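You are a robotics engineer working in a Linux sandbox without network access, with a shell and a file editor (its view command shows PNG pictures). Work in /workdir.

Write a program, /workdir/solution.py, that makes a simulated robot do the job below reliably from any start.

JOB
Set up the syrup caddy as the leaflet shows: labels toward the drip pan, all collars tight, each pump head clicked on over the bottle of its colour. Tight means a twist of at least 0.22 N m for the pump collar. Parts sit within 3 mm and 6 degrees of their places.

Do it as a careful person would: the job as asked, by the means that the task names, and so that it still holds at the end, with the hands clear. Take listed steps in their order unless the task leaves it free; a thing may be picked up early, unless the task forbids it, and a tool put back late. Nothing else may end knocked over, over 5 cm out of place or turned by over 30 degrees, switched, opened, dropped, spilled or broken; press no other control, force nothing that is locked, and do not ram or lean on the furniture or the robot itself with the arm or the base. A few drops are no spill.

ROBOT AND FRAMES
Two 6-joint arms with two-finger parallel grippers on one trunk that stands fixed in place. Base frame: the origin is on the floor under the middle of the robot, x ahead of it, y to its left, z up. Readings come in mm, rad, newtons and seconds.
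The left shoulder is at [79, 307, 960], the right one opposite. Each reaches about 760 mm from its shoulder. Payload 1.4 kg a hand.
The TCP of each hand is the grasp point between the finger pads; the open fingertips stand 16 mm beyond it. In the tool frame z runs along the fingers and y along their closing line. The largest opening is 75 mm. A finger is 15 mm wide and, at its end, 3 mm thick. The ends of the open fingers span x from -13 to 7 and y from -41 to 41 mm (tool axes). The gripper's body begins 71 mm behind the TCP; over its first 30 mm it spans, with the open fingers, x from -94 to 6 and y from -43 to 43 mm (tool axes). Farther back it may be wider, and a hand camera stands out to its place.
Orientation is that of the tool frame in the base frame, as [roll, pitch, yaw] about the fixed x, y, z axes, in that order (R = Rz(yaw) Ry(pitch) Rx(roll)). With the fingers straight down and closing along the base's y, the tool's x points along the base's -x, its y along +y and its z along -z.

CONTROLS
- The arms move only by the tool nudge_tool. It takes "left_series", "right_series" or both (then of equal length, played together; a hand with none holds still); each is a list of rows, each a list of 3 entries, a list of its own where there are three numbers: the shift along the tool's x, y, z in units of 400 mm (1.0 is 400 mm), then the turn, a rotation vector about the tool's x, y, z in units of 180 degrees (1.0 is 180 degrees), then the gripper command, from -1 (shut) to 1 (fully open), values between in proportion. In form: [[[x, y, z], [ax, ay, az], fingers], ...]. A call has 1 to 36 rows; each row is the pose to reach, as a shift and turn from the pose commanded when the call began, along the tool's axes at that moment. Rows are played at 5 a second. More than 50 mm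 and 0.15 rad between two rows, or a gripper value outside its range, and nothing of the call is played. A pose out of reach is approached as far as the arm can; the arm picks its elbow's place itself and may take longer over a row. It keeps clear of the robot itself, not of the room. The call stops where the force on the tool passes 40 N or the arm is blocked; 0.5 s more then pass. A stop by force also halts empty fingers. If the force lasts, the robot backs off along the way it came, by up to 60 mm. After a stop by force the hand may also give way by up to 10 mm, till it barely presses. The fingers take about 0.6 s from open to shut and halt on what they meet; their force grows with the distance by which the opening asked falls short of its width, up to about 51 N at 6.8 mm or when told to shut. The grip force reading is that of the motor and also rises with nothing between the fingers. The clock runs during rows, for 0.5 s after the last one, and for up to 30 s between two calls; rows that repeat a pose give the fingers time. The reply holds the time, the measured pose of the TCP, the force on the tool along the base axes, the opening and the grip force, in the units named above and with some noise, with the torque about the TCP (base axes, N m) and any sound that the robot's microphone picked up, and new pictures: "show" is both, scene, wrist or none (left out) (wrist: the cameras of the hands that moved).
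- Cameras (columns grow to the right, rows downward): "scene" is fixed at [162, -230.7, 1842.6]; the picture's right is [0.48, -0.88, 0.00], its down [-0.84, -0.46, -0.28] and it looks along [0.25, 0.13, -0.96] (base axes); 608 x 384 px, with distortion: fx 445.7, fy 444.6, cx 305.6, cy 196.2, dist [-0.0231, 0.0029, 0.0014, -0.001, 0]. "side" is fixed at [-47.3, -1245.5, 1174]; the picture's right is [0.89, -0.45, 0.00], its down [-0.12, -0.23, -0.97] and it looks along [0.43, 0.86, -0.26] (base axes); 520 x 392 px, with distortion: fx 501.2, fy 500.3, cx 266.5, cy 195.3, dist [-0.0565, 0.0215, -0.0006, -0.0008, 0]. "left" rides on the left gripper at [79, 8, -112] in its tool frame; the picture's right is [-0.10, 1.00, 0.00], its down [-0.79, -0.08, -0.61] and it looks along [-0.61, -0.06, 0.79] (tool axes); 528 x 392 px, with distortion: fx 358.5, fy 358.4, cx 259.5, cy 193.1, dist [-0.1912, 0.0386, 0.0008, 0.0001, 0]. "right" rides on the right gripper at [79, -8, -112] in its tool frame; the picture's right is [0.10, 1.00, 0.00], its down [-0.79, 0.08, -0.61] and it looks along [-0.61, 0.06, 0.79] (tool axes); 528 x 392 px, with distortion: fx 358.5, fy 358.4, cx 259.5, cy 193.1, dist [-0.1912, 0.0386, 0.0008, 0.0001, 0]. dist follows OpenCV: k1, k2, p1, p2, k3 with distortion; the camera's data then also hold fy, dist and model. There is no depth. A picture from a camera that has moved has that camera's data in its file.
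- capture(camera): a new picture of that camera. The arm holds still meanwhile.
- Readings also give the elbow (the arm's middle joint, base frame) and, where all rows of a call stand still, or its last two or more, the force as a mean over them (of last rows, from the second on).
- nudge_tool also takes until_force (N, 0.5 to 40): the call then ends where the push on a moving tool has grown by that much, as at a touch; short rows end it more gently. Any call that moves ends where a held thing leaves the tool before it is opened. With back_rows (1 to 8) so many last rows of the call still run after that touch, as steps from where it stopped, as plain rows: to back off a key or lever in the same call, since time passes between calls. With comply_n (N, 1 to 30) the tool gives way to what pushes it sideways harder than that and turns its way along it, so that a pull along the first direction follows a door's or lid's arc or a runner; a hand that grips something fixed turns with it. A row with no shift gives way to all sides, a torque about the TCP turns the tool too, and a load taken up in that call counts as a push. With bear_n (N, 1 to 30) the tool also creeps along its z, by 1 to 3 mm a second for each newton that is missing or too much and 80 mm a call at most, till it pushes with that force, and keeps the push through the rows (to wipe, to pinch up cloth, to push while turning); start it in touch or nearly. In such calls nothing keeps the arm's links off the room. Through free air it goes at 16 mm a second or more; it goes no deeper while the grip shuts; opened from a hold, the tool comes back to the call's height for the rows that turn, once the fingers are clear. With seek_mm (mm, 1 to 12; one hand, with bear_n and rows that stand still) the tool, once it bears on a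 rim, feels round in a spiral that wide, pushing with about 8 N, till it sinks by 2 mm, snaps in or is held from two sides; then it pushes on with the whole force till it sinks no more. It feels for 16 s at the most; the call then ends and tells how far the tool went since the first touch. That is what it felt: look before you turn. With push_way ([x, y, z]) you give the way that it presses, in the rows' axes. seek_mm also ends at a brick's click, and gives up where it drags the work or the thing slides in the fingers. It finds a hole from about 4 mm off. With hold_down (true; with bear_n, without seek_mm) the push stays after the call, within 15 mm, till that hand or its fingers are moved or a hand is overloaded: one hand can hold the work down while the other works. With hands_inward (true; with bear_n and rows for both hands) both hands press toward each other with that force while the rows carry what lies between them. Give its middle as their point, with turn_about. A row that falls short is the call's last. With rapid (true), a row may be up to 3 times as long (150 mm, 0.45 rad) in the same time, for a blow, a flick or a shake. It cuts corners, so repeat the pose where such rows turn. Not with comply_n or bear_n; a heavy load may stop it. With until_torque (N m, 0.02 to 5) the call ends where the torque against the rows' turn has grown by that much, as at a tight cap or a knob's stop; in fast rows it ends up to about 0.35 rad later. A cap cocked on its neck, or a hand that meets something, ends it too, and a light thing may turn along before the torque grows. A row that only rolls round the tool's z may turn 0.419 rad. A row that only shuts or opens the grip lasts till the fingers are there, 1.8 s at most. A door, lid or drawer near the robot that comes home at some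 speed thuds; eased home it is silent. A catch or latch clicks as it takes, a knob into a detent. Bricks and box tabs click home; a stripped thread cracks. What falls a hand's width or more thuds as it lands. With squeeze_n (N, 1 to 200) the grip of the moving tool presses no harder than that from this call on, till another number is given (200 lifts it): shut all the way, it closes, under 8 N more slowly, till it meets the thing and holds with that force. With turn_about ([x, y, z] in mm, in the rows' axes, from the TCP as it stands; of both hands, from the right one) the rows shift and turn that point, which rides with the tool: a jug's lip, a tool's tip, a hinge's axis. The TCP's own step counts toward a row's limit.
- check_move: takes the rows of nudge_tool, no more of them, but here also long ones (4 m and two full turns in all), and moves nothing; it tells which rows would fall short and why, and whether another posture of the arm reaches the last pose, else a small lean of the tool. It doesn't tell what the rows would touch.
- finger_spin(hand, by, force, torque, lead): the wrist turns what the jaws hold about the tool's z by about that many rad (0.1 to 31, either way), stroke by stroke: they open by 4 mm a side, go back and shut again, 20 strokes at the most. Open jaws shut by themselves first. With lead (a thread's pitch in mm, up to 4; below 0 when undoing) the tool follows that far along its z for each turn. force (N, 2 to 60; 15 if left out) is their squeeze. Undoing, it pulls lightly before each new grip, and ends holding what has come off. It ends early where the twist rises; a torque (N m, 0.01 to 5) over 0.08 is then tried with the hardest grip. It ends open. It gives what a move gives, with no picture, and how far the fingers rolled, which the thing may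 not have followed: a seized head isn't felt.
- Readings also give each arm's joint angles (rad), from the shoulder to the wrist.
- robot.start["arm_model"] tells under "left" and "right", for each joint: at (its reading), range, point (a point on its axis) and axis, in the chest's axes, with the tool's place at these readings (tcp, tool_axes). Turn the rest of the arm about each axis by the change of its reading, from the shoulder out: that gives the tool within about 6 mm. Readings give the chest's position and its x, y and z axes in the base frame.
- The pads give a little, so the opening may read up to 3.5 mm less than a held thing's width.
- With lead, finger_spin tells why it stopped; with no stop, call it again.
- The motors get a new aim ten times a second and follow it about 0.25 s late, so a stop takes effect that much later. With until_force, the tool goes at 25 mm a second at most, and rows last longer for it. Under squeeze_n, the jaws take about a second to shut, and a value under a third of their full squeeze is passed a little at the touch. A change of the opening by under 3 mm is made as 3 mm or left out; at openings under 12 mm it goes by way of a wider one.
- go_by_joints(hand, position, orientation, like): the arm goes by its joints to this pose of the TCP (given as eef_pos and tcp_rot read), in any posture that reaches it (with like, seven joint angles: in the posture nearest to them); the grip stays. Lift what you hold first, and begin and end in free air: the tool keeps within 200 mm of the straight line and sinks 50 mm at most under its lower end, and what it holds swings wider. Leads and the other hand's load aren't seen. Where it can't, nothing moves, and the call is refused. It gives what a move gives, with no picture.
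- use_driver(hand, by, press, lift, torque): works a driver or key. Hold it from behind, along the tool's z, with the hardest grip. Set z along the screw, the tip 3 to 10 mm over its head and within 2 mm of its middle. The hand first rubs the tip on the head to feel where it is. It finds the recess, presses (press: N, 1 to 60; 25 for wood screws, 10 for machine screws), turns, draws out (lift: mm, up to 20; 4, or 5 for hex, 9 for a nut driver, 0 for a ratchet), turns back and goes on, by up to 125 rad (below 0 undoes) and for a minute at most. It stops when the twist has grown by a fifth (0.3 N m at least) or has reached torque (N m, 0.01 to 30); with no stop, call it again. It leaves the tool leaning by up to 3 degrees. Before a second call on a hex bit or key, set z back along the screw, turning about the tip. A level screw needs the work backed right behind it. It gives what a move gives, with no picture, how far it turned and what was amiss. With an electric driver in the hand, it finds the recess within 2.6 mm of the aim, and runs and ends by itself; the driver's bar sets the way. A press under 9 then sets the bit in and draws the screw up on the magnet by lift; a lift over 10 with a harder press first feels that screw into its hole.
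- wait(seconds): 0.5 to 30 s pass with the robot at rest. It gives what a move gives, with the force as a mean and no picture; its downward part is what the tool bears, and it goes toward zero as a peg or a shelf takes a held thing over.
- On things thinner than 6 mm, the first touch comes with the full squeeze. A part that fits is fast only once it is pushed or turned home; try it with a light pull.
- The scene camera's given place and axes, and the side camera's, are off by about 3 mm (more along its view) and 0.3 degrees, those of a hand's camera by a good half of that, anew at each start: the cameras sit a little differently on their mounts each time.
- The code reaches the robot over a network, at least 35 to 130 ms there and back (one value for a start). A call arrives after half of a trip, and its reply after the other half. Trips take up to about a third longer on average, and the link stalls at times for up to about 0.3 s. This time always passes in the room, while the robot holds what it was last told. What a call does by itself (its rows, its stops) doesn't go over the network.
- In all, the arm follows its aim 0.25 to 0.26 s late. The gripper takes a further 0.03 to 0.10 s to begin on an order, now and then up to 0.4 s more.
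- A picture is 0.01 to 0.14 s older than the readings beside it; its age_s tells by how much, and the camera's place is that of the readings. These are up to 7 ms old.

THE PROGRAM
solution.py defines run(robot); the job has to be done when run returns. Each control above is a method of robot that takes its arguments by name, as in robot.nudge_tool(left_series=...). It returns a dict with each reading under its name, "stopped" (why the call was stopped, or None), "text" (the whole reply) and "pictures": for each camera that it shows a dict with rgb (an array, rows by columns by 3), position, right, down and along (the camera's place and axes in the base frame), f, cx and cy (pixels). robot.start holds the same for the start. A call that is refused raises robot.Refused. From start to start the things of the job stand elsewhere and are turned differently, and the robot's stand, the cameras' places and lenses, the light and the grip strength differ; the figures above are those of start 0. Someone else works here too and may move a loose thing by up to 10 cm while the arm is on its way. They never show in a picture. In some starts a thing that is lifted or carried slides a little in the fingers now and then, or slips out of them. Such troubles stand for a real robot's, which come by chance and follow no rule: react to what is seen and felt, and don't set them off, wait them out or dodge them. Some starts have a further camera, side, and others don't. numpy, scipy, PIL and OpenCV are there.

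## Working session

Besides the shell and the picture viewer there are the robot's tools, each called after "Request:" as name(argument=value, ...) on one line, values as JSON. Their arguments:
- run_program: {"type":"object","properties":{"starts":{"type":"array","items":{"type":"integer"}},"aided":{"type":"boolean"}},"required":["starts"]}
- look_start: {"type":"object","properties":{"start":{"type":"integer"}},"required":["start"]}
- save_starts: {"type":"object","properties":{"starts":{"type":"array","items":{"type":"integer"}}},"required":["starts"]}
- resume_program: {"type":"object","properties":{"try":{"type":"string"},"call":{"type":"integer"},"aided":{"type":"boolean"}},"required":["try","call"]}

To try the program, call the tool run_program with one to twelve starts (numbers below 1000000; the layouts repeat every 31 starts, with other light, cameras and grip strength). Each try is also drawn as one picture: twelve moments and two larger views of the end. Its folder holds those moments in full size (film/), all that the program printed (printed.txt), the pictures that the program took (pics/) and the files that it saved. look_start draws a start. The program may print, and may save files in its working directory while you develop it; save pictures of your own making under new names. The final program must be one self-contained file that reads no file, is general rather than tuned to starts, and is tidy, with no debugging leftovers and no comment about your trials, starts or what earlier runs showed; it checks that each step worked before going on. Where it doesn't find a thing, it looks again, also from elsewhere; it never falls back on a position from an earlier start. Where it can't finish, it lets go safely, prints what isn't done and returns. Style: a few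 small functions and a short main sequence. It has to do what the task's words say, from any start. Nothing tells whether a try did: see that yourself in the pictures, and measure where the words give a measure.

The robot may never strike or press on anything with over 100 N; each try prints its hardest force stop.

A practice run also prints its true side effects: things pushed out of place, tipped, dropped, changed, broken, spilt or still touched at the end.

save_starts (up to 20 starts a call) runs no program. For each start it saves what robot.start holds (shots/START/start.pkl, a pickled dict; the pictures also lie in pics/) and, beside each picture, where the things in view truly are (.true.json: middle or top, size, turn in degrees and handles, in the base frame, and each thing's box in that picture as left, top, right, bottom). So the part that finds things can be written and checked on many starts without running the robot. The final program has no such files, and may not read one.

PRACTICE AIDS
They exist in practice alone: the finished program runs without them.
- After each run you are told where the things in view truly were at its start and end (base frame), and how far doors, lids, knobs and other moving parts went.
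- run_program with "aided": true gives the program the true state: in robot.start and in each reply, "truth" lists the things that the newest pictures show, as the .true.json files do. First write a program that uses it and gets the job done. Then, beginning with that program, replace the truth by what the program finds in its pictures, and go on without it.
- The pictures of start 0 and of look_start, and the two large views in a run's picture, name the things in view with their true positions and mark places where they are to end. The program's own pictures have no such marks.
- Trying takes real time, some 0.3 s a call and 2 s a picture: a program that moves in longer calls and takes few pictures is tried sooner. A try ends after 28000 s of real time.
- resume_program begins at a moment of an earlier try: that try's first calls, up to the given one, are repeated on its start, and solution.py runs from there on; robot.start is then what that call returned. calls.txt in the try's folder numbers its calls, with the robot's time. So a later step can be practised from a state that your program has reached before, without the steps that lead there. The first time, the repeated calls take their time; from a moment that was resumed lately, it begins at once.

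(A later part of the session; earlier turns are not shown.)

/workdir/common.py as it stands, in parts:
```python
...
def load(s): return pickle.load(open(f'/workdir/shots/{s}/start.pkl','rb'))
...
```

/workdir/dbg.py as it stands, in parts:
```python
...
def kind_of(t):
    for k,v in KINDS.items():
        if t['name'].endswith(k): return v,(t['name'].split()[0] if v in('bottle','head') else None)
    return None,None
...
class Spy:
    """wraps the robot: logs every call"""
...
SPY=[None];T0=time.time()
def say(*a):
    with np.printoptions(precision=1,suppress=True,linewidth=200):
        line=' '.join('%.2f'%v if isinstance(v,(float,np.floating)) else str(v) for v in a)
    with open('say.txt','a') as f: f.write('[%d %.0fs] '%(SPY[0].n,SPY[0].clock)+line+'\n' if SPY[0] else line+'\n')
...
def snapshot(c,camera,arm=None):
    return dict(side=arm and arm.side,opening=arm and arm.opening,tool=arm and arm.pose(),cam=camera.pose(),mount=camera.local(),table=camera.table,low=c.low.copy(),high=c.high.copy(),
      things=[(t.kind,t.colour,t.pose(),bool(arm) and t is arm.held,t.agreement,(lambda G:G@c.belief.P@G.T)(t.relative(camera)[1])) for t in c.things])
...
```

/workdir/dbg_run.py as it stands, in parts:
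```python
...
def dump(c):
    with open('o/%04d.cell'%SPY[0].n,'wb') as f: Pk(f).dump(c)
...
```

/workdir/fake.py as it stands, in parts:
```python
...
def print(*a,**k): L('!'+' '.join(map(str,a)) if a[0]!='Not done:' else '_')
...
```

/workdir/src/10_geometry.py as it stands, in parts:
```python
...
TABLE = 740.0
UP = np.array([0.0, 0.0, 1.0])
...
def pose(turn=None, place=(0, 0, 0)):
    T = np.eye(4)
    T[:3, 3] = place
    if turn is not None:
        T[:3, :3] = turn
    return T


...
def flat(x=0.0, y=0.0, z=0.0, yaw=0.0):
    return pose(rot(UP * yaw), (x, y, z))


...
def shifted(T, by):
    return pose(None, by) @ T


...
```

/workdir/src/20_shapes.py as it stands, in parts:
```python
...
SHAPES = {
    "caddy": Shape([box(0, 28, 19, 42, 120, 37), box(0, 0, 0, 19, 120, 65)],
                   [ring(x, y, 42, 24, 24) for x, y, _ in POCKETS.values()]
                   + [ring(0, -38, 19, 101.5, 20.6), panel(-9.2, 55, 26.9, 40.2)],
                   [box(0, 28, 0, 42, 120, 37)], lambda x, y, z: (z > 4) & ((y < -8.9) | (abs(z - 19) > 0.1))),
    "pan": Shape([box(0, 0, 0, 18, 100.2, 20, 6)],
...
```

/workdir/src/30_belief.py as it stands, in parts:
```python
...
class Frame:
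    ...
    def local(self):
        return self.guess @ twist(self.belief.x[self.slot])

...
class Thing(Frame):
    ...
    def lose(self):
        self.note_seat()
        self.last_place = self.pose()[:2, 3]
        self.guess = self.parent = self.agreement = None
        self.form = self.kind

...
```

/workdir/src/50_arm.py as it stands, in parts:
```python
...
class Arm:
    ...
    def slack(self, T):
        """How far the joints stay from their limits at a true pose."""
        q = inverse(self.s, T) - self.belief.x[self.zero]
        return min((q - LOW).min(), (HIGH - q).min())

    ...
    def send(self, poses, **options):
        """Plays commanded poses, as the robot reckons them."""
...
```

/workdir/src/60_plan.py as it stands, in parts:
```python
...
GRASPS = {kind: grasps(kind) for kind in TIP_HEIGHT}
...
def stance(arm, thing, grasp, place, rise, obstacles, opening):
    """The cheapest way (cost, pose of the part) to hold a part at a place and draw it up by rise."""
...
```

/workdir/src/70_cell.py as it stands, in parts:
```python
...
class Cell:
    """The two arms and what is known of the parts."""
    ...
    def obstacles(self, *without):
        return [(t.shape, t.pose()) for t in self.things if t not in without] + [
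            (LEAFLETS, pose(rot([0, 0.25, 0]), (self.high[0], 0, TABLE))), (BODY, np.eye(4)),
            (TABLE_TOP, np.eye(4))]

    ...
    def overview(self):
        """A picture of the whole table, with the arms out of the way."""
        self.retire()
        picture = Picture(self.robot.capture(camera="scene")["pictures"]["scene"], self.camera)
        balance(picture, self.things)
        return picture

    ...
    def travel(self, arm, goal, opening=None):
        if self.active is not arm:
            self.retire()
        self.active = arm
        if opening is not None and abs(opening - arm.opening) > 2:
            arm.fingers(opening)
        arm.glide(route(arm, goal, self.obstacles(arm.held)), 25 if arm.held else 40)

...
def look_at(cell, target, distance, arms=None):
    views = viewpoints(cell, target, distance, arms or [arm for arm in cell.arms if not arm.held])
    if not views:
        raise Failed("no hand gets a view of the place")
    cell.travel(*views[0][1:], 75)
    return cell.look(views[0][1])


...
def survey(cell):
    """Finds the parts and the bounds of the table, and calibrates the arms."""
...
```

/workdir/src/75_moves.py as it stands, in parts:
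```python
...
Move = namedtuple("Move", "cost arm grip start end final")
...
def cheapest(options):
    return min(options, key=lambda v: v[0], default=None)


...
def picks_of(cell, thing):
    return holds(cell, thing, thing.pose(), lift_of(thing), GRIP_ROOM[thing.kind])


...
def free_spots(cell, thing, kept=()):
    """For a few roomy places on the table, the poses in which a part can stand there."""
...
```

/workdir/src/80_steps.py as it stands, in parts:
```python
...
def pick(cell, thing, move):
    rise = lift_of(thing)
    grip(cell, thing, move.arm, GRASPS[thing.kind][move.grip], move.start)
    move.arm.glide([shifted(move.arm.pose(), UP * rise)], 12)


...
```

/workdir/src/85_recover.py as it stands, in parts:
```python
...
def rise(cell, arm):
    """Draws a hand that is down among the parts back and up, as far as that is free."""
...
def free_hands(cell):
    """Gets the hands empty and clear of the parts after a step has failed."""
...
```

```bash
cd /workdir && cat src/85_recover.py src/90_main.py; echo ------; cat fault.py; echo -----; cat dbg_run.py; echo ----; cat mk.sh f.sh
```

```text
# ---------------------------------------------------------------- after a mishap

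RIGHTING_GRASPS = [by_tip((0, 0, TIP_HEIGHT["bottle"]), way * np.pi / 2, way * tilt * DEG)
                   for way in (1, -1) for tilt in (40, 50, 60, 70)]


def put_away(cell, arm):
    """Puts the held part back: a pump into the rack, anything else onto the table."""
    thing, options = arm.held, []
    if thing.kind == "pump":
        taken = [pump.local() for pump in cell.pumps if pump.parent is cell.rack]
        spots = [cell.rack.pose() @ T for T in RACK_HOLES if all(norm((T - P)[:3, 3]) > 20 for P in taken)]
    else:
        spots = [spot for spots in free_spots(cell, thing) for spot in spots]
    for spot in spots:
        options.append(stance(arm, thing, inv(thing.local()), spot, 108 if thing.kind == "pump" else 25,
                              cell.obstacles(thing), arm.opening + 14))
    if not options or cheapest(options)[1] is None:
        raise Failed(f"there is no place to put the {thing.name} back")
    if thing.kind == "pump":
        T = inv(cell.rack.pose()) @ cheapest(options)[1]
        Fitting(cell, arm, lambda: cell.rack.pose() @ T).carry_out()
        let_go(cell, arm, cell.rack, T, spread(1.5, 1, 0.02, 0), 12)
    else:
        set_down(cell, arm, cheapest(options)[1])


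def rise(cell, arm):
    """Draws a hand that is down among the parts back and up, as far as that is free."""
    start, balls = arm.pose(), hand_balls(arm.opening)
    path = [backed_off(start, by) for by in range(15, 151, 15)]
    free = (clearance(cell.obstacles(arm.held), path, balls) > 3) & [arm.slack(T) > 0.06 for T in path]
    reach = np.argmin(np.r_[free, False])
    if reach and start[2, 3] < TABLE + 220:
        arm.glide([path[reach - 1]], 20)


def free_hands(cell):
    """Gets the hands empty and clear of the parts after a step has failed."""
    for arm in cell.arms:
        if arm.held and not gripped(arm, arm.held):
            arm.held.lose()
            arm.held = None
        if arm.grip == -1 and not arm.held:
            open_and_withdraw(arm, arm.opening + 12)
    if cell.active and len(cell.things) < len(cell.parts):
        rise(cell, cell.active)
    for arm in cell.arms:
        if arm.held:
            locate(cell, cell.caddy)
            locate(cell, cell.rack)
            put_away(cell, arm)


def stand_up(cell, bottle):
    """Picks up a bottle that lies on its side and stands it on the table."""
    start, obstacles = bottle.pose() @ LYING, cell.obstacles(bottle)
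    cost, arm, grasp = cheapest((stance(arm, bottle, grasp, start, 40, obstacles, 66)[0], arm, grasp)
                                for arm in cell.arms for grasp in RIGHTING_GRASPS)
    if cost == np.inf:
        raise Failed(f"there is no way to reach the {bottle.name}")
    grip(cell, bottle, arm, grasp, start)
    arm.glide([shifted(arm.pose(), 40 * UP)], 12)
    put_away(cell, arm)


def find_lost(cell):
    """Seeks whatever part is lost, and stands up a bottle that has toppled."""
    for thing in cell.parts:
        locate(cell, thing)
    for bottle in cell.bottles:
        if bottle.form == "lying bottle":
            stand_up(cell, bottle)


# ---------------------------------------------------------------- the job

def put_pan(cell):
    if cell.pan.parent is not cell.caddy:
        bring_near(cell)
    install(cell, cell.pan, cell.caddy, flat(*RECESS))


def put_bottle(cell, k):
    bottle = cell.bottles[k]
    front = front_face(cell, bottle)
    install(cell, bottle, cell.caddy, flat(*POCKETS[bottle.colour]) @ quarter(-front))
    if label_candidates(bottle) != [front]:
        raise Failed(f"the label of the {bottle.name} faces the wrong way")


def put_pump(cell, k):
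    """The pumps are taken from the near end of the rack."""
    free = [pump for pump in cell.pumps if pump.parent not in cell.bottles[:k]]
    pump = min(free, key=lambda t: t.pose()[0, 3] if t.parent is cell.rack else -1)
    install(cell, pump, cell.bottles[k], flat(z=26))


def put_collar(cell, k):
    install(cell, cell.collars[k], cell.bottles[k], flat(z=122))


def tighten_collar(cell, k):
    if cell.collars[k].parent is not cell.bottles[k]:
        put_collar(cell, k)
    tighten(cell, cell.collars[k])


def put_head(cell, k):
    head, pump = cell.heads[k], next(pump for pump in cell.pumps if pump.parent is cell.bottles[k])
    T = flat(z=122, yaw=yaw_of(cell.caddy.pose()) - yaw_of(pump.pose()))
    if head.parent is not pump:
        install(cell, head, pump, T)
    if not (head.clicked and sits(head, pump, T)):
        refit(cell, head, T)
    if not (head.clicked and sits(head, pump, T)):
        raise Failed(f"the {head.name} does not click on straight")


def for_each_colour(name, step):
    return [(name.format(colour), partial(step, k=k)) for k, colour in enumerate(POCKETS)]


STEPS = [("lay the drip pan in", put_pan),
         ("slide the caddy within reach", bring_near),
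         *for_each_colour("stand the {} bottle in", put_bottle),
         *for_each_colour("put a pump into the {} bottle", put_pump),
         *for_each_colour("put a collar on the {} bottle", put_collar),
         *for_each_colour("tighten the {} bottle's collar", tighten_collar),
         *for_each_colour("click the {} head on", put_head)]


def attempt(cell, name, *actions):
    """Carries out a step, starting it afresh a few times if need be; tells whether it worked."""
    for _ in range(5):
        try:
            for action in actions:
                action(cell)
            return True
        except (Failed, cell.robot.Refused) as trouble:
            print(f"Trouble in the step '{name}': {trouble}")
    return False


def run(robot):
    cell = Cell(robot)
    going = attempt(cell, "find the parts", survey)
    for name, step in STEPS:
        going = going and attempt(cell, name, free_hands, find_lost, step)
        if not going:
            print("Not done:", name)
    if not attempt(cell, "draw the hands clear", free_hands, Cell.retire):
        print("Not done: draw the hands clear")
------

FAULTS={0:[('bottle',0),('yaw',0),('head',2)],1:[('bottle',2),('collar',0),('yaw',1)],2:[('bottle',1),('head',1),('yaw',2)],
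        3:[('collar',0),('bottle',0),('head',1)],4:[('bottle',2),('pump',1),('head',0)],5:[('head',0),('yaw',2),('bottle',0)]}
COUNT={};PLAN=FAULTS[int(os.getcwd().split('start')[-1])%6]
def due(kind):
    n=COUNT.get(kind,0);COUNT[kind]=n+1
    return (kind,n) in PLAN
plain_pick=pick
def pick(cell,thing,move):
    if not due(thing.kind): return plain_pick(cell,thing,move)
    arm=move.arm
    grip(cell,thing,arm,GRASPS[thing.kind][move.grip],move.start)
    arm.glide([shifted(arm.pose(),UP*26)],12)
    say('FAULT drop',thing.name)
    arm.fingers(arm.opening+10)
    arm.glide([shifted(arm.pose(),UP*(70 if thing.kind=='bottle' else 35))],12)
    arm.fingers(0)
    raise Stopped('injected slip')
plain_install=install
def install(cell,thing,parent,T):
    if thing.kind=='head' and due('yaw'):
        say('FAULT yaw');T=T@flat(yaw=9*DEG)
    plain_install(cell,thing,parent,T)
-----

CELL=[None];AIM=[None];FIT=[None];LAST=[None]
def hook(name,before=None,after=None,owner=None):
    f=getattr(owner,name) if owner else globals()[name]
    def g(*a,**k):
        if before: before(*a,**k)
        r=f(*a,**k)
        if after: after(r,*a,**k)
        return r
    g.__name__=name
    if owner: setattr(owner,name,g)
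    else: globals()[name]=g
def rel():
    f=FIT[0];return (untwist(inv(f.seat())@f.thing.pose())*[1,1,1,57.3,57.3,57.3]).round(1)
def flush():
    if LAST[0]:
        n,pic,arm,pre=LAST[0];LAST[0]=None;c=CELL[0]
        pickle.dump(dict(pre=pre,post=snapshot(c,pic.camera,arm),data=pic.data,truth=SPY[0].truth),open('o/%04d.pkl'%n,'wb'))
        cv2.imwrite('o/%04d.jpg'%n,overlay(pic,c.things,2),[1,85])
def took(pic,arm):
    c=CELL[0];LAST[0]=SPY[0].n,pic,arm,snapshot(c,pic.camera,arm)
def looked(r,c,arm):
    flush();t=arm.held or AIM[0]
    if t: say('  look',brief(t),'| caddy',c.caddy.agreement,*(['rel',rel()] if FIT[0] and arm.held else []),*([t.faces] if t.kind=='bottle' else []))
def listing(*a):
    flush()
    for t in CELL[0].parts: say('    ',brief(t),*([t.faces] if t.kind=='bottle' else []))
class Pk(pickle.Pickler):
    def persistent_id(s,o): return 'spy' if isinstance(o,Spy) else o.__name__ if isinstance(o,type) and globals().get(o.__name__) is o else None
class Unpk(pickle.Unpickler):
    def persistent_load(s,k): return SPY[0] if k=='spy' else globals()[k]
def dump(c):
    with open('o/%04d.cell'%SPY[0].n,'wb') as f: Pk(f).dump(c)
def install_hooks():
    hook('__init__',None,lambda r,c,robot:CELL.__setitem__(0,c),Cell)
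    hook('picture',None,took,Arm);hook('overview',None,lambda pic,c:took(pic,None),Cell);hook('look',None,looked,Cell)
    hook('send',lambda *a,**k:flush(),None,Arm)
    hook('find',None,lambda r,pic,form,g,*a:say('  find',form,g[0].colour,[(round(float(s),2),*T[:2,3].astype(int).tolist()) for s,_,T in sorted(r,key=lambda v:-v[0])[:2]],'was',None if g[0].lost else g[0].pose()[:2,3],g[0].agreement) if SPY[0].clock>15 or form!='lying bottle' and max([v[0] for v in r]+[0])<1.1 else 0)
    hook('calibrate',lambda c,a:listing() if a.s>0 else 0,lambda r,c,a:say('cal',a.side,c.belief.x[a.zero]*1000,[round(float(t.agreement),2) for t in c.things if t.agreement is not None]))
    hook('survey',None,lambda r,c:(listing(),say('bounds',c.low,c.high,c.sides)))
    hook('attempt',lambda c,name,*a:(say('==',name,'real %d cpu %d'%(time.time()-T0,time.process_time())),dump(c)))
    hook('reach_for',lambda c,arm,t,*a:(AIM.__setitem__(0,t),FIT.__setitem__(0,None)),lambda r,c,arm,t,target,o:say('  reached miss',arm.miss(target())))
    hook('pick',lambda c,t,m:say('pick',t.name,m.arm.side,'tilt',round(np.degrees(tilt_of(GRASPS[t.kind][m.grip]))),'cost',m.cost,'to',m.end[:3,3].round()),lambda r,c,t,m:say('  picked w',m.arm.opening))
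    hook('set_down',lambda *a:FIT.__setitem__(0,None))
    hook('__init__',lambda f,*a:FIT.__setitem__(0,f),None,Fitting);hook('stand_up',lambda c,b:say('stand up',b.name));hook('refit',lambda c,h,T:say('refit',brief(h)))
    hook('carry_out',None,lambda r,f:say('  fitted',rel(),state(f.arm)),Fitting)
    hook('line_up',None,lambda r,f,*a:say('  lined',rel()),Fitting)
    hook('height',None,lambda r,f:say('   h',rel()),Fitting)
    hook('bear',None,lambda r,a,T,f:say('  bear',f,rel(),state(a)),Arm)
    hook('follow',None,lambda r,a,path,forces=0,**k:say('   f',np.array(forces) if np.ndim(forces)==1 else '',rel() if FIT[0] and a.held else '',state(a)) if np.ndim(forces)==1 else say('   tw',state(a)) if len(path)==1 and a.grip==-1 and not a.held else 0,Arm)
    hook('drag',lambda c,g:say('drag',(g-c.caddy.pose())[:2,3]),lambda r,c,g:say('  dragged, off',(g-c.caddy.pose())[:2,3],'over',float(overreach(c,c.caddy.pose()))))
    hook('strokes',None,lambda r,*a:say('strokes',r[0].side,np.degrees([r[1],r[2][0],r[2][-1]])))
    hook('front_face',None,lambda r,c,b:say('front',r,b.faces,'label yaw',np.degrees(yaw_of(b.pose()@quarter(r))),brief(b)))
    hook('__init__',lambda e,*a:'torque grew' in str(a) or say('XX',*a),None,Failed)
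real_run=run
def run(robot):
    os.makedirs('o',exist_ok=True);SPY[0]=Spy(robot);install_hooks()
    try:
        if 'RESUME' in globals():
            c=CELL[0]=Unpk(open(RESUME[0],'rb')).load();SPY[0].reply=robot.start
            for name,st in STEPS[RESUME[1]]:
                if not attempt(c,name,free_hands,find_lost,st): break
            attempt(c,'retire',free_hands,Cell.retire)
        else: real_run(SPY[0])
        SPY[0].capture(camera='scene');listing()
    except Exception: say(traceback.format_exc());raise
----
#!/bin/bash
# ./mk.sh eN.py : experiment build (no main);  ./mk.sh dbg : main + logging;  ./mk.sh : final build
if [ "$1" = dbg ]; then cat src/*.py dbg.py dbg_run.py > solution.py
elif [ -n "$1" ]; then cat src/[1-8]*.py dbg.py $1 > solution.py; else cat src/*.py > solution.py; fi
python3 -m py_compile solution.py && wc -l solution.py
./both.sh fake.py "$1" "$2" | sed 's/ pu:r[23][05]//g; s/ co:[lr][123][05]//g; s/ he:r15//g; s/ he:l[123][05] v//g; s/ T[lr]1[05]\/\(1[6-9][0-9]\|2[0-9][0-9]\)//g; s/ bo:[lr][123][05]//g; s/ [ov]\b//g' | cut -c1-250
```

```bash
cd /workdir && python3 - <<'E'
import json,numpy as np,glob,os
def tcp(f):
    d=json.load(open(f));R=np.c_[d['right'],d['down'],d['along']];s=1 if 'left' in f else -1
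    M=np.c_[[-0.10*s,1,0],[-0.79,-0.08*s,-0.61],[-0.61,-0.06*s,0.79]]
    Rt=R@np.linalg.inv(M);p=np.array(d['position'])-Rt@[79,8*s,-112]
    return p.round(),np.degrees(np.arccos(-Rt[2,2]/np.linalg.norm(Rt[:,2]))).round()
for n in ('733_left','735_left','749_left','756_left'): print(n,tcp(f'runs/025_start206/pics/{n}.json'))
E
grep -l "held thing left" runs/*/printed.txt runs/*/say.txt 2>/dev/null; grep -h "held thing left" runs/*/printed.txt | cut -c1-170
```

```text
733_left (array([506., 351., 831.]), np.float64(18.0))
735_left (array([511., 348., 796.]), np.float64(18.0))
749_left (array([480., 147., 822.]), np.float64(41.0))
756_left (array([492., 159., 792.]), np.float64(41.0))
runs/021_start63/printed.txt
runs/022_start117/printed.txt
runs/025_start202/printed.txt
runs/025_start205/printed.txt
runs/025_start206/printed.txt
runs/021_start63/say.txt
runs/022_start117/say.txt
put_pan: stopped in row 6 (left hand): the held thing left the tool; the commanded pose is now the measured one
put_pan: stopped in row 6 (left hand): the held thing left the tool; the commanded pose is now the measured one
put_pan: stopped in row 6 (right hand): the held thing left the tool; the commanded pose is now the measured one
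Trouble in the step 'lay the drip pan in': stopped in row 15 (right hand): the held thing left the tool; the commanded pose is now the measured one
Trouble in the step 'stand the yellow bottle in': stopped in row 3 (left hand): the held thing left the tool; the commanded pose is now the measured one
Trouble in the step 'slide the caddy within reach': stopped in row 4 (left hand): the held thing left the tool; the commanded pose is now the measured one
Trouble in the step 'click the blue head on': stopped in row 11 (left hand): the held thing left the tool; the commanded pose is now the measured one
```

```bash
cd /workdir && for f in $(grep -l "held thing left" runs/*/say.txt 2>/dev/null); do echo "## $f"; grep -B4 -m2 "held thing left" $f | cut -c1-200; done | head -70; cat dbg.py | head -60
```

```text
## runs/021_start63/say.txt
[12 28s] pick pan left tilt 35 cost 33.47 to [520. 165. 740.]
[16 42s]   look pan q=0.90 true[ 441 -161  749] z740 yaw-86 tilt0 e-t[ 3.1 -3.4  0.1] dyaw -1.0 | caddy 0.84
[18 44s]   look pan q=0.88 true[ 441 -161  749] z740 yaw-86 tilt0 e-t[ 2.9 -3.2 -0.1] dyaw -1.0 | caddy 0.79
[22 50s]   reached miss [ 0.9 -0.5 -0.2]
[24 54s] !! nudge_tool ('stopped in row 6 (left hand): the held thing left the tool; the commanded pose is now the measured one', [])
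[25 55s] XX stopped in row 6 (left hand): the held thing left the tool; the commanded pose is now the measured one
## runs/022_start117/say.txt
[12 29s] pick pan right tilt 10 cost 2.87 to [ 447. -227.  752.]
[15 34s]   look pan q=0.85 true[ 269 -278  749] z740 yaw-90 tilt0 e-t[ 1.7 -1.  -0.3] dyaw -0.0 | caddy 0.65
[17 36s]   look pan q=0.80 true[ 269 -278  749] z740 yaw-90 tilt0 e-t[ 1.6 -1.  -0.3] dyaw -0.1 | caddy 0.77
[18 38s]   reached miss [ 0.5 -0.1  0.9]
[20 43s] !! nudge_tool ('stopped in row 6 (right hand): the held thing left the tool; the commanded pose is now the measured one', [])
[21 43s] XX stopped in row 6 (right hand): the held thing left the tool; the commanded pose is now the measured one
import pickle,os,time,traceback
def tpose(t):
    T=flat(*t['centre'][:2],t['foot_top_z'][0],np.radians(t['yaw']))
    return T@flat(0,14.5,0) if 'head' in t['name'] else T
KINDS={'syrup caddy':'caddy','steel drip pan':'pan','syrup bottle':'bottle','syrup pump':'pump','pump collar':'collar','pump head':'head','rack':'rack'}
def kind_of(t):
    for k,v in KINDS.items():
        if t['name'].endswith(k): return v,(t['name'].split()[0] if v in('bottle','head') else None)
    return None,None
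def overlay(pic,things,k=1):
    im=cv2.resize(np.ascontiguousarray(pic.data['rgb'][...,::-1]),None,fx=k,fy=k,interpolation=cv2.INTER_CUBIC)
    im[cv2.resize(pic.clear,None,fx=k,fy=k,interpolation=cv2.INTER_NEAREST)==0]//=2
    back=inv(pic.camera.pose())
    for t in things:
        uv=pic.trace(t.shape,back@t.pose(),around(pic,t,things),3)[0]
        for u,v in uv: cv2.circle(im,(int((u+.5)*k),int((v+.5)*k)),0,(0,255,0),-1)
        if len(uv) and t.agreement is not None: cv2.putText(im,'%.2f'%t.agreement,tuple(int(a) for a in uv.mean(0)*k),0,.4,(0,255,255),1)
    return im
class Spy:
    """wraps the robot: logs every call"""
    def __init__(s,robot):
        s.r=robot;s.start=robot.start;s.Refused=robot.Refused;s.n=0;s.truth=robot.start.get('truth',[]);s.clock=0
    def __getattr__(s,name):
        def call(**kw):
            r=getattr(s.r,name)(**kw);s.n+=1
            if r.get('truth'): s.truth=r['truth']
            s.clock=r.get('clock',s.clock)
            extra=[l for l in r.get('text','').split('\n') if l and name!='check_move' and not l.startswith(('clock','left_','right_','chest','left joints','right joints','taken','stopped','stops so far'))][:3]
            if r.get('stopped') or extra: say('!!',name,'torque' if 'torque grew' in str(r.get('stopped')) else (r.get('stopped'),extra))
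            if 'left_eef_pos' in r: s.reply=r
            s.text=r.get('text');return r
        return call
SPY=[None];T0=time.time()
def say(*a):
    with np.printoptions(precision=1,suppress=True,linewidth=200):
        line=' '.join('%.2f'%v if isinstance(v,(float,np.floating)) else str(v) for v in a)
    with open('say.txt','a') as f: f.write('[%d %.0fs] '%(SPY[0].n,SPY[0].clock)+line+'\n' if SPY[0] else line+'\n')
def true_of(t):
    c=[x for x in SPY[0].truth if kind_of(x)==(t.kind,t.colour) and 'size' in x]
    if not c or t.lost: return None
    m=carry(t.pose(),np.array([0,-14.5*(t.kind=='head'),{'pump':67}.get(t.kind,t.shape.middle[2])]));x=min(c,key=lambda x:norm(x['centre']-m))
    return x,m
def brief(t):
    if t.lost: return t.name+' LOST'
    r=true_of(t);q='%s q=%s'%(t.name,'-' if t.agreement is None else '%.2f'%t.agreement)
    if r is None: return q
    x,m=r;T=t.pose();dy='' if t.kind in('pump','collar') else ' dyaw %.1f'%((np.degrees(yaw_of(T))-x['yaw']+45)%90-45 if t.kind!='head' else np.degrees(wrap(yaw_of(T)-np.radians(x['yaw']))))
    return q+' true%s z%d yaw%d tilt%s e-t%s%s'%(np.array(x['centre'],int),x['foot_top_z'][0],x['yaw'],x['tilt'],(m-x['centre']).round(1),dy)
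def snapshot(c,camera,arm=None):
    return dict(side=arm and arm.side,opening=arm and arm.opening,tool=arm and arm.pose(),cam=camera.pose(),mount=camera.local(),table=camera.table,low=c.low.copy(),high=c.high.copy(),
      things=[(t.kind,t.colour,t.pose(),bool(arm) and t is arm.held,t.agreement,(lambda G:G@c.belief.P@G.T)(t.relative(camera)[1])) for t in c.things])
def state(arm):
    r=SPY[0].reply;s=arm.side
    with np.printoptions(precision=1,suppress=True): return 'tip%s lag%s F%s M%s w%.1f'%(carry(arm.pose(),TIP),carry(arm.command,TIP)-carry(arm.reading,TIP),r[s+'_ft_force'],r[s+'_moment'],arm.opening)
```

```bash
cd /workdir
cat > solution.py <<'E'
def run(robot):
    s = robot.start
    print({k: s[k] for k in ("clock", "left_eef_pos", "left_tcp_rot", "left_width", "left_gripper_force")})
    r = robot.capture(camera="left")
    for t in r.get("truth", []):
        if "head" in t["name"]:
            print(t)
    r = robot.capture(camera="scene")
E
```

```text
(no output)
```

Request:
resume_program(try="025_start206", call=677, aided=true)

```text
start 206: the program ran to its end; ended at 1288 s after 2 calls; force stops 0; side effects: sy head2 is still touched; picture: runs/026_start206/film.png
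truly, at the start (base frame, mm): syrup caddy middle [623.0, -13.0, 761.0], turned -92.0 degrees; yellow syrup bottle middle [478.0, 100.0, 803.0], turned 117.0 degrees; syrup pump middle [446.0, -252.0, 819.0], turned -97.0 degrees; red syrup bottle middle [545.0, 271.0, 803.0], turned 75.0 degrees; syrup pump middle [506.0, -260.0, 819.0], turned -97.0 degrees; blue syrup bottle middle [626.0, 217.0, 803.0], turned 16.0 degrees; syrup pump middle [565.0, -267.0, 819.0], turned -97.0 degrees; steel drip pan middle [424.0, -63.0, 749.0], turned -95.0 degrees; pump collar middle [374.0, 374.0, 748.0], turned -65.0 degrees; yellow pump head middle [656.0, 347.0, 752.0], turned 148.0 degrees; pump collar middle [365.0, 118.0, 748.0], turned -166.0 degrees; red pump head middle [477.0, 187.0, 752.0], turned 55.0 degrees; pump collar middle [399.0, 228.0, 748.0], turned 68.0 degrees; blue pump head middle [503.0, 353.0, 752.0], turned -111.0 degrees; pump rack middle [506.0, -260.0, 796.0], turned -7.0 degrees; white welcome box lid flap middle [545.0, 459.0, 741.0], turned to 0.0 degrees (shut 90.0, open 0.0)
truly, at the end (base frame, mm): syrup caddy middle [428.0, -50.0, 761.0], turned -94.0 degrees; yellow syrup bottle middle [461.0, 26.0, 815.0], turned -96.0 degrees; syrup pump middle [461.0, 25.0, 845.0], turned -68.0 degrees; red syrup bottle middle [457.0, -52.0, 815.0], turned -94.0 degrees; syrup pump middle [457.0, -52.0, 845.0], turned -80.0 degrees; blue syrup bottle middle [450.0, -129.0, 815.0], turned -94.0 degrees; syrup pump middle [450.0, -129.0, 845.0], turned -79.0 degrees; steel drip pan middle [390.0, -48.0, 761.0], turned -94.0 degrees; pump collar middle [457.0, -52.0, 876.0], turned -80.0 degrees; yellow pump head middle [446.0, 26.0, 912.0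], turned -93.0 degrees; pump collar middle [461.0, 26.0, 876.0], turned 117.0 degrees; red pump head middle [442.0, -51.0, 912.0], turned -94.0 degrees; pump collar middle [450.0, -129.0, 876.0], turned 4.0 degrees; blue pump head middle [503.0, 352.0, 777.0], turned -111.0 degrees; white welcome box lid flap middle [545.0, 459.0, 741.0], turned to 0.0 degrees (shut 90.0, open 0.0); white welcome box lid middle [545.0, 565.0, 741.0], turned to 0.0 degrees (shut 90.0, open 0.0)
truly, parts that move: white welcome box lid flap turns from 90 (shut) to 0 (open) degrees: 0 at the start, 0 to 0 on the way, 0 at the end; white welcome box right lid wing turns from 90 (shut) to 0 (open) degrees: 0 at the start, 0 to 0 on the way, 0 at the end; white welcome box right back ear turns from 90 (shut) to 0 (open) degrees: 0 at the start, 0 to 0 on the way, 0 at the end; white welcome box lid turns from 90 (shut) to 0 (open) degrees: 0 at the start, 0 to 0 on the way, 0 at the end
{'clock': 1287.7, 'left_eef_pos': [515.1, 348.5, 794.1], 'left_tcp_rot': [3.135, 0.302, 2.747], 'left_width': 26.0, 'left_gripper_force': 59.9}
{'name': 'yellow pump head', 'centre': [446.0, 26.0, 912.0], 'size': [27.0, 56.0, 25.0], 'yaw': -93.0, 'tilt': 0, 'foot_top_z': [900.0, 925.0]}
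{'name': 'red pump head', 'centre': [442.0, -51.0, 912.0], 'size': [27.0, 56.0, 25.0], 'yaw': -94.0, 'tilt': 1, 'foot_top_z': [900.0, 925.0]}
{'name': 'blue pump head', 'centre': [503.0, 352.0, 777.0], 'size': [27.0, 56.0, 25.0], 'yaw': -111.0, 'tilt': 0, 'foot_top_z': [764.0, 789.0]}
```

```bash
cd /workdir && cp old/solution_025.py solution.py && md5sum solution.py && ls runs | tail -3 && ls runs/026_start206 runs/026_start206/pics
```

```text
b249cf5592804a588a64013c65e68c81  solution.py
025_start210
025_start211
026_start206
runs/026_start206:
calls.txt
film
film.png
pics
printed.txt
solution.py

runs/026_start206/pics:
740_left.json
740_left.png
741_scene.json
741_scene.png
```

View /workdir/runs/026_start206/pics/740_left.png

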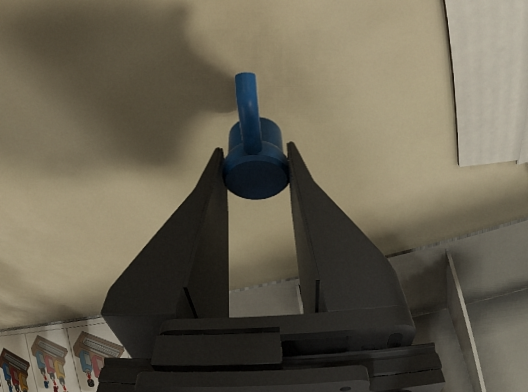

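```bash
cd /workdir && cat > e_drop.py <<'E'

def drop(cell,thing,h,rng,log):
    hold=cheapest(picks_of(cell,thing))
    if not hold: return say('no pick',thing.name)
    arm=hold.arm
    best=None
    for spots in free_spots(cell,thing):
        for spot in spots[:12]:
            c,P=stance(arm,thing,GRASPS[thing.kind][hold.grip],shifted(spot,UP*h),20,cell.obstacles(thing),60)
            room=cell.room(spot[None,:3,3]+UP*7,[(t.shape,t.pose()) for t in cell.things if t is not thing]+[(SHAPES['collar'],flat(*p,TABLE)) for p in log])
            if P is not None and (best is None or c-room/15<best[0]): best=c-room/15,P
    if not best: return say('no spot',thing.name)
    pick(cell,thing,Move(0,arm,hold.grip,hold.pose,None,False))
    T=best[1]@inv(thing.local());a=rng.uniform(0,6.28);d=np.array([np.cos(a),np.sin(a),0])
    A,B=shifted(T,-25*d),shifted(T,25*d)
    if min(arm.slack(A),arm.slack(B))<0.05: A=B=T
    cell.travel(arm,A)
    at=thing.pose()[:3,3]
    arm.grip=min((arm.opening+5)/37.5-1,1);arm.held=None
    arm.send([arm.command@inv(A)@X for X in (shifted(A,(B-A)[:3,3]/2),B,B)])
    thing.lose();arm.robot.wait(seconds=1.5)
    rise(cell,arm)
    before=list(cell.truth)
    pic=cell.overview()
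    mine=[x for x in SPY[0].truth if kind_of(x)==(thing.kind,thing.colour) and 'size' in x]
    new=[x for x in mine if all(norm(np.subtract(x['centre'],y['centre']))>5 for y in before if y['name']==x['name'] and 'centre' in y)]
    cell.truth=list(SPY[0].truth)
    if not new: return say('DROP',thing.name,h,'not seen')
    x=new[0];log.append(x['centre'][:2])
    say('DROP',thing.name,'h',h,'from',at.round(),'to',x['centre'],'tilt',x['tilt'],'yaw',x['yaw'],'z',x['foot_top_z'])
    def save(pic,arm,tag):
        pickle.dump(dict(post=snapshot(cell,pic.camera,arm),data=pic.data,truth=x,kind=thing.kind,colour=thing.colour),open('d/%04d_%s_%s.pkl'%(SPY[0].n,thing.kind,tag),'wb'))
    save(pic,None,'scene')
    for dist in (340,230):
        try:
            pic=look_at(cell,np.r_[x['centre'][:2],TABLE+10],dist);save(pic,cell.active,str(dist))
        except Failed as e: say('XX',e)
def run(robot):
    os.makedirs('d',exist_ok=True);SPY[0]=Spy(robot);cell=Cell(SPY[0]);n=int(os.getcwd().split('start')[-1]);rng=np.random.default_rng(n)
    try:
        survey(cell);cell.overview();cell.truth=list(SPY[0].truth);log=[]
        H=[25,60,100,150]
        plan=[(t,H[(n+k)%4]) for k,t in enumerate(cell.heads+cell.collars)]+[(cell.pumps[0],130),(cell.pumps[1],130),(cell.pan,[60,100][n%2])]
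        for thing,h in plan:
            try: drop(cell,thing,h,rng,log)
            except (Failed,robot.Refused) as e:
                say('XX',thing.name,e);free_hands(cell)
    except Exception: say(traceback.format_exc());raise
E
./mk.sh e_drop.py
```

```text
2025 solution.py
```

Request:
run_program(starts=[300,301,302,303,304,305], aided=true)

```text
start 300: the program ran to its end; ended at 288 s after 152 calls; force stops 0; side effects: none; picture: runs/027_start300/film.png
truly, at the start (base frame, mm): syrup caddy middle [555.0, -87.0, 761.0], turned 85.0 degrees; yellow syrup bottle middle [554.0, 101.0, 803.0], turned 23.0 degrees; syrup pump middle [439.0, -329.0, 819.0], turned -90.0 degrees; red syrup bottle middle [494.0, 227.0, 803.0], turned 101.0 degrees; syrup pump middle [499.0, -329.0, 819.0], turned -90.0 degrees; blue syrup bottle middle [393.0, 347.0, 803.0], turned -154.0 degrees; syrup pump middle [559.0, -329.0, 819.0], turned -90.0 degrees; steel drip pan middle [378.0, -81.0, 749.0], turned 59.0 degrees; pump collar middle [340.0, 239.0, 748.0], turned -33.0 degrees; yellow pump head middle [633.0, 107.0, 752.0], turned -179.0 degrees; pump collar middle [401.0, 112.0, 748.0], turned 70.0 degrees; red pump head middle [616.0, 181.0, 752.0], turned 0.0 degrees; pump collar middle [560.0, 232.0, 748.0], turned 170.0 degrees; blue pump head middle [322.0, 169.0, 752.0], turned 41.0 degrees; pump rack middle [499.0, -329.0, 796.0], turned 0.0 degrees; white welcome box lid flap middle [495.0, 409.0, 741.0], turned to 0.0 degrees (shut 90.0, open 0.0)
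truly, at the end (base frame, mm): syrup caddy middle [555.0, -87.0, 761.0], turned 85.0 degrees; yellow syrup bottle middle [554.0, 101.0, 803.0], turned 23.0 degrees; syrup pump middle [440.0, -123.0, 749.0], turned -177.0 degrees; red syrup bottle middle [494.0, 227.0, 803.0], turned 101.0 degrees; syrup pump middle [439.0, -249.0, 749.0], turned -137.0 degrees; blue syrup bottle middle [393.0, 347.0, 803.0], turned -154.0 degrees; syrup pump middle [559.0, -329.0, 819.0], turned -90.0 degrees; steel drip pan middle [399.0, -37.0, 749.0], turned 59.0 degrees; pump collar middle [385.0, 140.0, 748.0], turned -72.0 degrees; yellow pump head middle [633.0, 107.0, 752.0], turned -179.0 degrees; pump collar middle [482.0, 75.0, 748.0], turned 70.0 degrees; red pump head middle [357.0, 47.0, 752.0], turned -29.0 degrees; pump collar middle [330.0, 235.0, 748.0], turned -131.0 degrees; blue pump head middle [443.0, 202.0, 752.0], turned 61.0 degrees; pump rack middle [499.0, -329.0, 796.0], turned 0.0 degrees; white welcome box right lid wing middle [394.0, 512.0, 741.0], turned to 0.0 degrees (shut 90.0, open 0.0)
truly, parts that move: white welcome box lid flap turns from 90 (shut) to 0 (open) degrees: 0 at the start, 0 to 0 on the way, 0 at the end; white welcome box right lid wing turns from 90 (shut) to 0 (open) degrees: 0 at the start, 0 to 0 on the way, 0 at the end; white welcome box lid turns from 90 (shut) to 0 (open) degrees: 0 at the start, 0 to 0 on the way, 0 at the end; white welcome box right back ear turns from 90 (shut) to 0 (open) degrees: 0 at the start, 0 to 0 on the way, 0 at the end

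start 301: the program ran to its end; ended at 317 s after 171 calls; force stops 0; side effects: none; picture: runs/027_start301/film.png
truly, at the start (base frame, mm): syrup caddy middle [561.0, -66.0, 761.0], turned -92.0 degrees; yellow syrup bottle middle [417.0, 189.0, 803.0], turned -9.0 degrees; syrup pump middle [412.0, -277.0, 819.0], turned -86.0 degrees; red syrup bottle middle [551.0, 347.0, 803.0], turned -169.0 degrees; syrup pump middle [472.0, -272.0, 819.0], turned -86.0 degrees; blue syrup bottle middle [546.0, 161.0, 803.0], turned -118.0 degrees; syrup pump middle [532.0, -268.0, 819.0], turned -86.0 degrees; steel drip pan middle [447.0, 8.0, 749.0], turned -86.0 degrees; pump collar middle [423.0, 435.0, 748.0], turned 75.0 degrees; yellow pump head middle [371.0, -78.0, 752.0], turned -124.0 degrees; pump collar middle [463.0, 366.0, 748.0], turned 26.0 degrees; red pump head middle [515.0, 266.0, 752.0], turned -113.0 degrees; pump collar middle [362.0, 127.0, 748.0], turned 81.0 degrees; blue pump head middle [385.0, 266.0, 752.0], turned 175.0 degrees; pump rack middle [472.0, -272.0, 796.0], turned 4.0 degrees
truly, at the end (base frame, mm): syrup caddy middle [561.0, -66.0, 761.0], turned -92.0 degrees; yellow syrup bottle middle [417.0, 189.0, 803.0], turned -9.0 degrees; syrup pump middle [400.0, -180.0, 749.0], turned -45.0 degrees; red syrup bottle middle [554.0, 345.0, 803.0], turned -172.0 degrees; syrup pump middle [462.0, -139.0, 761.0], turned -68.0 degrees; blue syrup bottle middle [546.0, 161.0, 803.0], turned -118.0 degrees; syrup pump middle [531.0, -268.0, 819.0], turned -86.0 degrees; steel drip pan middle [406.0, 7.0, 749.0], turned -95.0 degrees; pump collar middle [359.0, -51.0, 748.0], turned 17.0 degrees; yellow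 pump head middle [386.0, -136.0, 752.0], turned -90.0 degrees; pump collar middle [356.0, 259.0, 748.0], turned 12.0 degrees; red pump head middle [500.0, 240.0, 752.0], turned -121.0 degrees; pump collar middle [348.0, 67.0, 748.0], turned 69.0 degrees; blue pump head middle [402.0, 301.0, 752.0], turned -153.0 degrees; pump rack middle [472.0, -273.0, 796.0], turned 4.0 degrees
truly, parts that move: white welcome box right lid wing turns from 90 (shut) to 0 (open) degrees: 0 at the start, 0 to 0 on the way, 0 at the end; white welcome box right back ear turns from 90 (shut) to 0 (open) degrees: 0 at the start, 0 to 0 on the way, 0 at the end; white welcome box lid flap turns from 90 (shut) to 0 (open) degrees: 0 at the start, 0 to 0 on the way, 0 at the end

start 302: the program ran to its end; ended at 322 s after 163 calls; force stops 0; side effects: none; picture: runs/027_start302/film.png
truly, at the start (base frame, mm): syrup caddy middle [549.0, -180.0, 761.0], turned -102.0 degrees; yellow syrup bottle middle [504.0, 22.0, 803.0], turned -57.0 degrees; syrup pump middle [372.0, -421.0, 819.0], turned -74.0 degrees; red syrup bottle middle [561.0, 189.0, 803.0], turned -50.0 degrees; syrup pump middle [430.0, -404.0, 819.0], turned -74.0 degrees; blue syrup bottle middle [454.0, 207.0, 803.0], turned -8.0 degrees; syrup pump middle [488.0, -388.0, 819.0], turned -74.0 degrees; steel drip pan middle [398.0, -183.0, 749.0], turned -92.0 degrees; pump collar middle [311.0, 64.0, 748.0], turned 121.0 degrees; yellow pump head middle [371.0, 301.0, 752.0], turned -168.0 degrees; pump collar middle [328.0, -16.0, 748.0], turned -52.0 degrees; red pump head middle [424.0, 54.0, 752.0], turned -44.0 degrees; pump collar middle [328.0, -123.0, 748.0], turned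 -38.0 degrees; blue pump head middle [343.0, 203.0, 752.0], turned -82.0 degrees; pump rack middle [430.0, -404.0, 796.0], turned 16.0 degrees; white welcome box lid flap middle [495.0, 309.0, 741.0], turned to 0.0 degrees (shut 90.0, open 0.0)
truly, at the end (base frame, mm): 
truly, parts that move: white welcome box lid flap turns from 90 (shut) to 0 (open) degrees: 0 at the start, 0 to 0 on the way, 0 at the end; white welcome box right back ear turns from 90 (shut) to 0 (open) degrees: 0 at the start, 0 to 0 on the way, 0 at the end; white welcome box right lid wing turns from 90 (shut) to 0 (open) degrees: 0 at the start, 0 to 0 on the way, 0 at the end

start 303: the program ran to its end; ended at 320 s after 157 calls; force stops 0; side effects: none; picture: runs/027_start303/film.png
truly, at the start (base frame, mm): syrup caddy middle [482.0, -229.0, 761.0], turned -94.0 degrees; yellow syrup bottle middle [373.0, 154.0, 803.0], turned 101.0 degrees; syrup pump middle [374.0, -438.0, 819.0], turned -93.0 degrees; red syrup bottle middle [481.0, 169.0, 803.0], turned 63.0 degrees; syrup pump middle [434.0, -441.0, 819.0], turned -93.0 degrees; blue syrup bottle middle [484.0, 33.0, 803.0], turned -15.0 degrees; syrup pump middle [494.0, -444.0, 819.0], turned -93.0 degrees; steel drip pan middle [269.0, -278.0, 749.0], turned -90.0 degrees; pump collar middle [516.0, -60.0, 748.0], turned -132.0 degrees; yellow pump head middle [353.0, 42.0, 752.0], turned 98.0 degrees; pump collar middle [361.0, -38.0, 748.0], turned 2.0 degrees; red pump head middle [357.0, -130.0, 752.0], turned 112.0 degrees; pump collar middle [441.0, -40.0, 748.0], turned 53.0 degrees; blue pump head middle [292.0, 102.0, 752.0], turned 95.0 degrees; white welcome box right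 lid wing middle [344.0, 362.0, 741.0], turned to 0.0 degrees (shut 90.0, open 0.0); white welcome box right back ear middle [335.0, 476.0, 741.0], turned to 0.0 degrees (shut 90.0, open 0.0)
truly, at the end (base frame, mm): 
truly, parts that move: white welcome box right lid wing turns from 90 (shut) to 0 (open) degrees: 0 at the start, 0 to 0 on the way, 0 at the end; white welcome box right back ear turns from 90 (shut) to 0 (open) degrees: 0 at the start, 0 to 0 on the way, 0 at the end; white welcome box right side turns from 90 (shut) to 0 (open) degrees: 0 at the start, 0 to 0 on the way, 0 at the end; white welcome box lid flap turns from 90 (shut) to 0 (open) degrees: 0 at the start, 0 to 0 on the way, 0 at the end

start 304: the program ran to its end; ended at 328 s after 176 calls; force stops 0; side effects: sy pump0 on the floor; picture: runs/027_start304/film.png
truly, at the start (base frame, mm): syrup caddy middle [609.0, -210.0, 761.0], turned -91.0 degrees; yellow syrup bottle middle [573.0, -29.0, 803.0], turned -119.0 degrees; syrup pump middle [407.0, -426.0, 819.0], turned -81.0 degrees; red syrup bottle middle [620.0, 136.0, 803.0], turned 26.0 degrees; syrup pump middle [466.0, -417.0, 819.0], turned -81.0 degrees; blue syrup bottle middle [652.0, 250.0, 803.0], turned 178.0 degrees; syrup pump middle [525.0, -407.0, 819.0], turned -81.0 degrees; steel drip pan middle [435.0, -231.0, 749.0], turned 132.0 degrees; pump collar middle [478.0, 36.0, 748.0], turned 164.0 degrees; yellow pump head middle [381.0, 184.0, 752.0], turned 126.0 degrees; pump collar middle [459.0, 116.0, 748.0], turned 110.0 degrees; red pump head middle [401.0, -30.0, 752.0], turned 72.0 degrees; pump collar middle [537.0, 142.0, 748.0], turned 88.0 degrees; blue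 pump head middle [401.0, 42.0, 752.0], turned -160.0 degrees; white welcome box right lid wing middle [444.0, 412.0, 741.0], turned to 0.0 degrees (shut 90.0, open 0.0); white welcome box right back ear middle [435.0, 526.0, 741.0], turned to 0.0 degrees (shut 90.0, open 0.0)
truly, at the end (base frame, mm): syrup caddy middle [609.0, -210.0, 761.0], turned -91.0 degrees; yellow syrup bottle middle [573.0, -29.0, 803.0], turned -119.0 degrees; syrup pump middle [115.0, -215.0, 9.0], turned 100.0 degrees; red syrup bottle middle [619.0, 134.0, 803.0], turned 29.0 degrees; syrup pump middle [186.0, 56.0, 55.0], turned 27.0 degrees; blue syrup bottle middle [652.0, 250.0, 803.0], turned 178.0 degrees; syrup pump middle [524.0, -407.0, 819.0], turned -81.0 degrees; steel drip pan middle [471.0, -180.0, 749.0], turned -119.0 degrees; pump collar middle [422.0, 24.0, 748.0], turned -1.0 degrees; yellow pump head middle [438.0, 199.0, 752.0], turned 92.0 degrees; pump collar middle [517.0, 84.0, 748.0], turned 156.0 degrees; red pump head middle [456.0, -54.0, 752.0], turned 81.0 degrees; pump collar middle [543.0, 215.0, 748.0], turned 94.0 degrees; blue pump head middle [386.0, 110.0, 752.0], turned -152.0 degrees; pump rack middle [465.0, -417.0, 796.0], turned 9.0 degrees; white welcome box right back ear middle [435.0, 526.0, 741.0], turned to 0.0 degrees (shut 90.0, open 0.0)
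truly, parts that move: white welcome box right lid wing turns from 90 (shut) to 0 (open) degrees: 0 at the start, 0 to 0 on the way, 0 at the end; white welcome box right back ear turns from 90 (shut) to 0 (open) degrees: 0 at the start, 0 to 0 on the way, 0 at the end; white welcome box lid flap turns from 90 (shut) to 0 (open) degrees: 0 at the start, 0 to 0 on the way, 0 at the end; white welcome box lid turns from 90 (shut) to 0 (open) degrees: 0 at the start, 0 to 0 on the way, 0 at the end

start 305: the program ran to its end; ended at 320 s after 171 calls; force stops 0; side effects: sy pump0 on the floor; picture: runs/027_start305/film.png
truly, at the start (base frame, mm): syrup caddy middle [560.0, 64.0, 761.0], turned -101.0 degrees; yellow syrup bottle middle [651.0, 292.0, 803.0], turned 52.0 degrees; syrup pump middle [444.0, -275.0, 819.0], turned -92.0 degrees; red syrup bottle middle [564.0, 331.0, 803.0], turned 97.0 degrees; syrup pump middle [504.0, -277.0, 819.0], turned -92.0 degrees; blue syrup bottle middle [462.0, 273.0, 803.0], turned 153.0 degrees; syrup pump middle [564.0, -279.0, 819.0], turned -92.0 degrees; steel drip pan middle [524.0, -156.0, 749.0], turned -19.0 degrees; pump collar middle [431.0, 139.0, 748.0], turned 70.0 degrees; yellow pump head middle [546.0, 252.0, 752.0], turned -93.0 degrees; pump collar middle [411.0, 356.0, 748.0], turned 102.0 degrees; red pump head middle [382.0, -15.0, 752.0], turned 38.0 degrees; pump collar middle [414.0, 59.0, 748.0], turned -132.0 degrees; blue pump head middle [377.0, 278.0, 752.0], turned -175.0 degrees; white welcome box right lid wing middle [445.0, 562.0, 741.0], turned to 0.0 degrees (shut 90.0, open 0.0); pump rack middle [504.0, -277.0, 796.0], turned -2.0 degrees
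truly, at the end (base frame, mm): syrup caddy middle [560.0, 64.0, 761.0], turned -101.0 degrees; yellow syrup bottle middle [651.0, 292.0, 803.0], turned 52.0 degrees; syrup pump middle [378.0, 148.0, 9.0], turned -63.0 degrees; red syrup bottle middle [564.0, 331.0, 803.0], turned 97.0 degrees; syrup pump middle [379.0, -164.0, 749.0], turned -126.0 degrees; blue syrup bottle middle [465.0, 272.0, 803.0], turned 151.0 degrees; syrup pump middle [563.0, -280.0, 819.0], turned -91.0 degrees; steel drip pan middle [517.0, -156.0, 749.0], turned -1.0 degrees; pump collar middle [494.0, 193.0, 748.0], turned 69.0 degrees; yellow pump head middle [367.0, 216.0, 752.0], turned -90.0 degrees; pump collar middle [384.0, 311.0, 748.0], turned 139.0 degrees; red pump head middle [421.0, -11.0, 752.0], turned 60.0 degrees; pump collar middle [369.0, -70.0, 748.0], turned -155.0 degrees; blue pump head middle [385.0, 112.0, 752.0], turned -120.0 degrees; pump rack middle [503.0, -278.0, 796.0], turned -1.0 degrees; white welcome box right lid wing middle [445.0, 562.0, 741.0], turned to 0.0 degrees (shut 90.0, open 0.0)
truly, parts that move: white welcome box right lid wing turns from 90 (shut) to 0 (open) degrees: 0 at the start, 0 to 0 on the way, 0 at the end; white welcome box right back ear turns from 90 (shut) to 0 (open) degrees: 0 at the start, 0 to 0 on the way, 0 at the end; white welcome box lid flap turns from 90 (shut) to 0 (open) degrees: 0 at the start, 0 to 0 on the way, 0 at the end
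```

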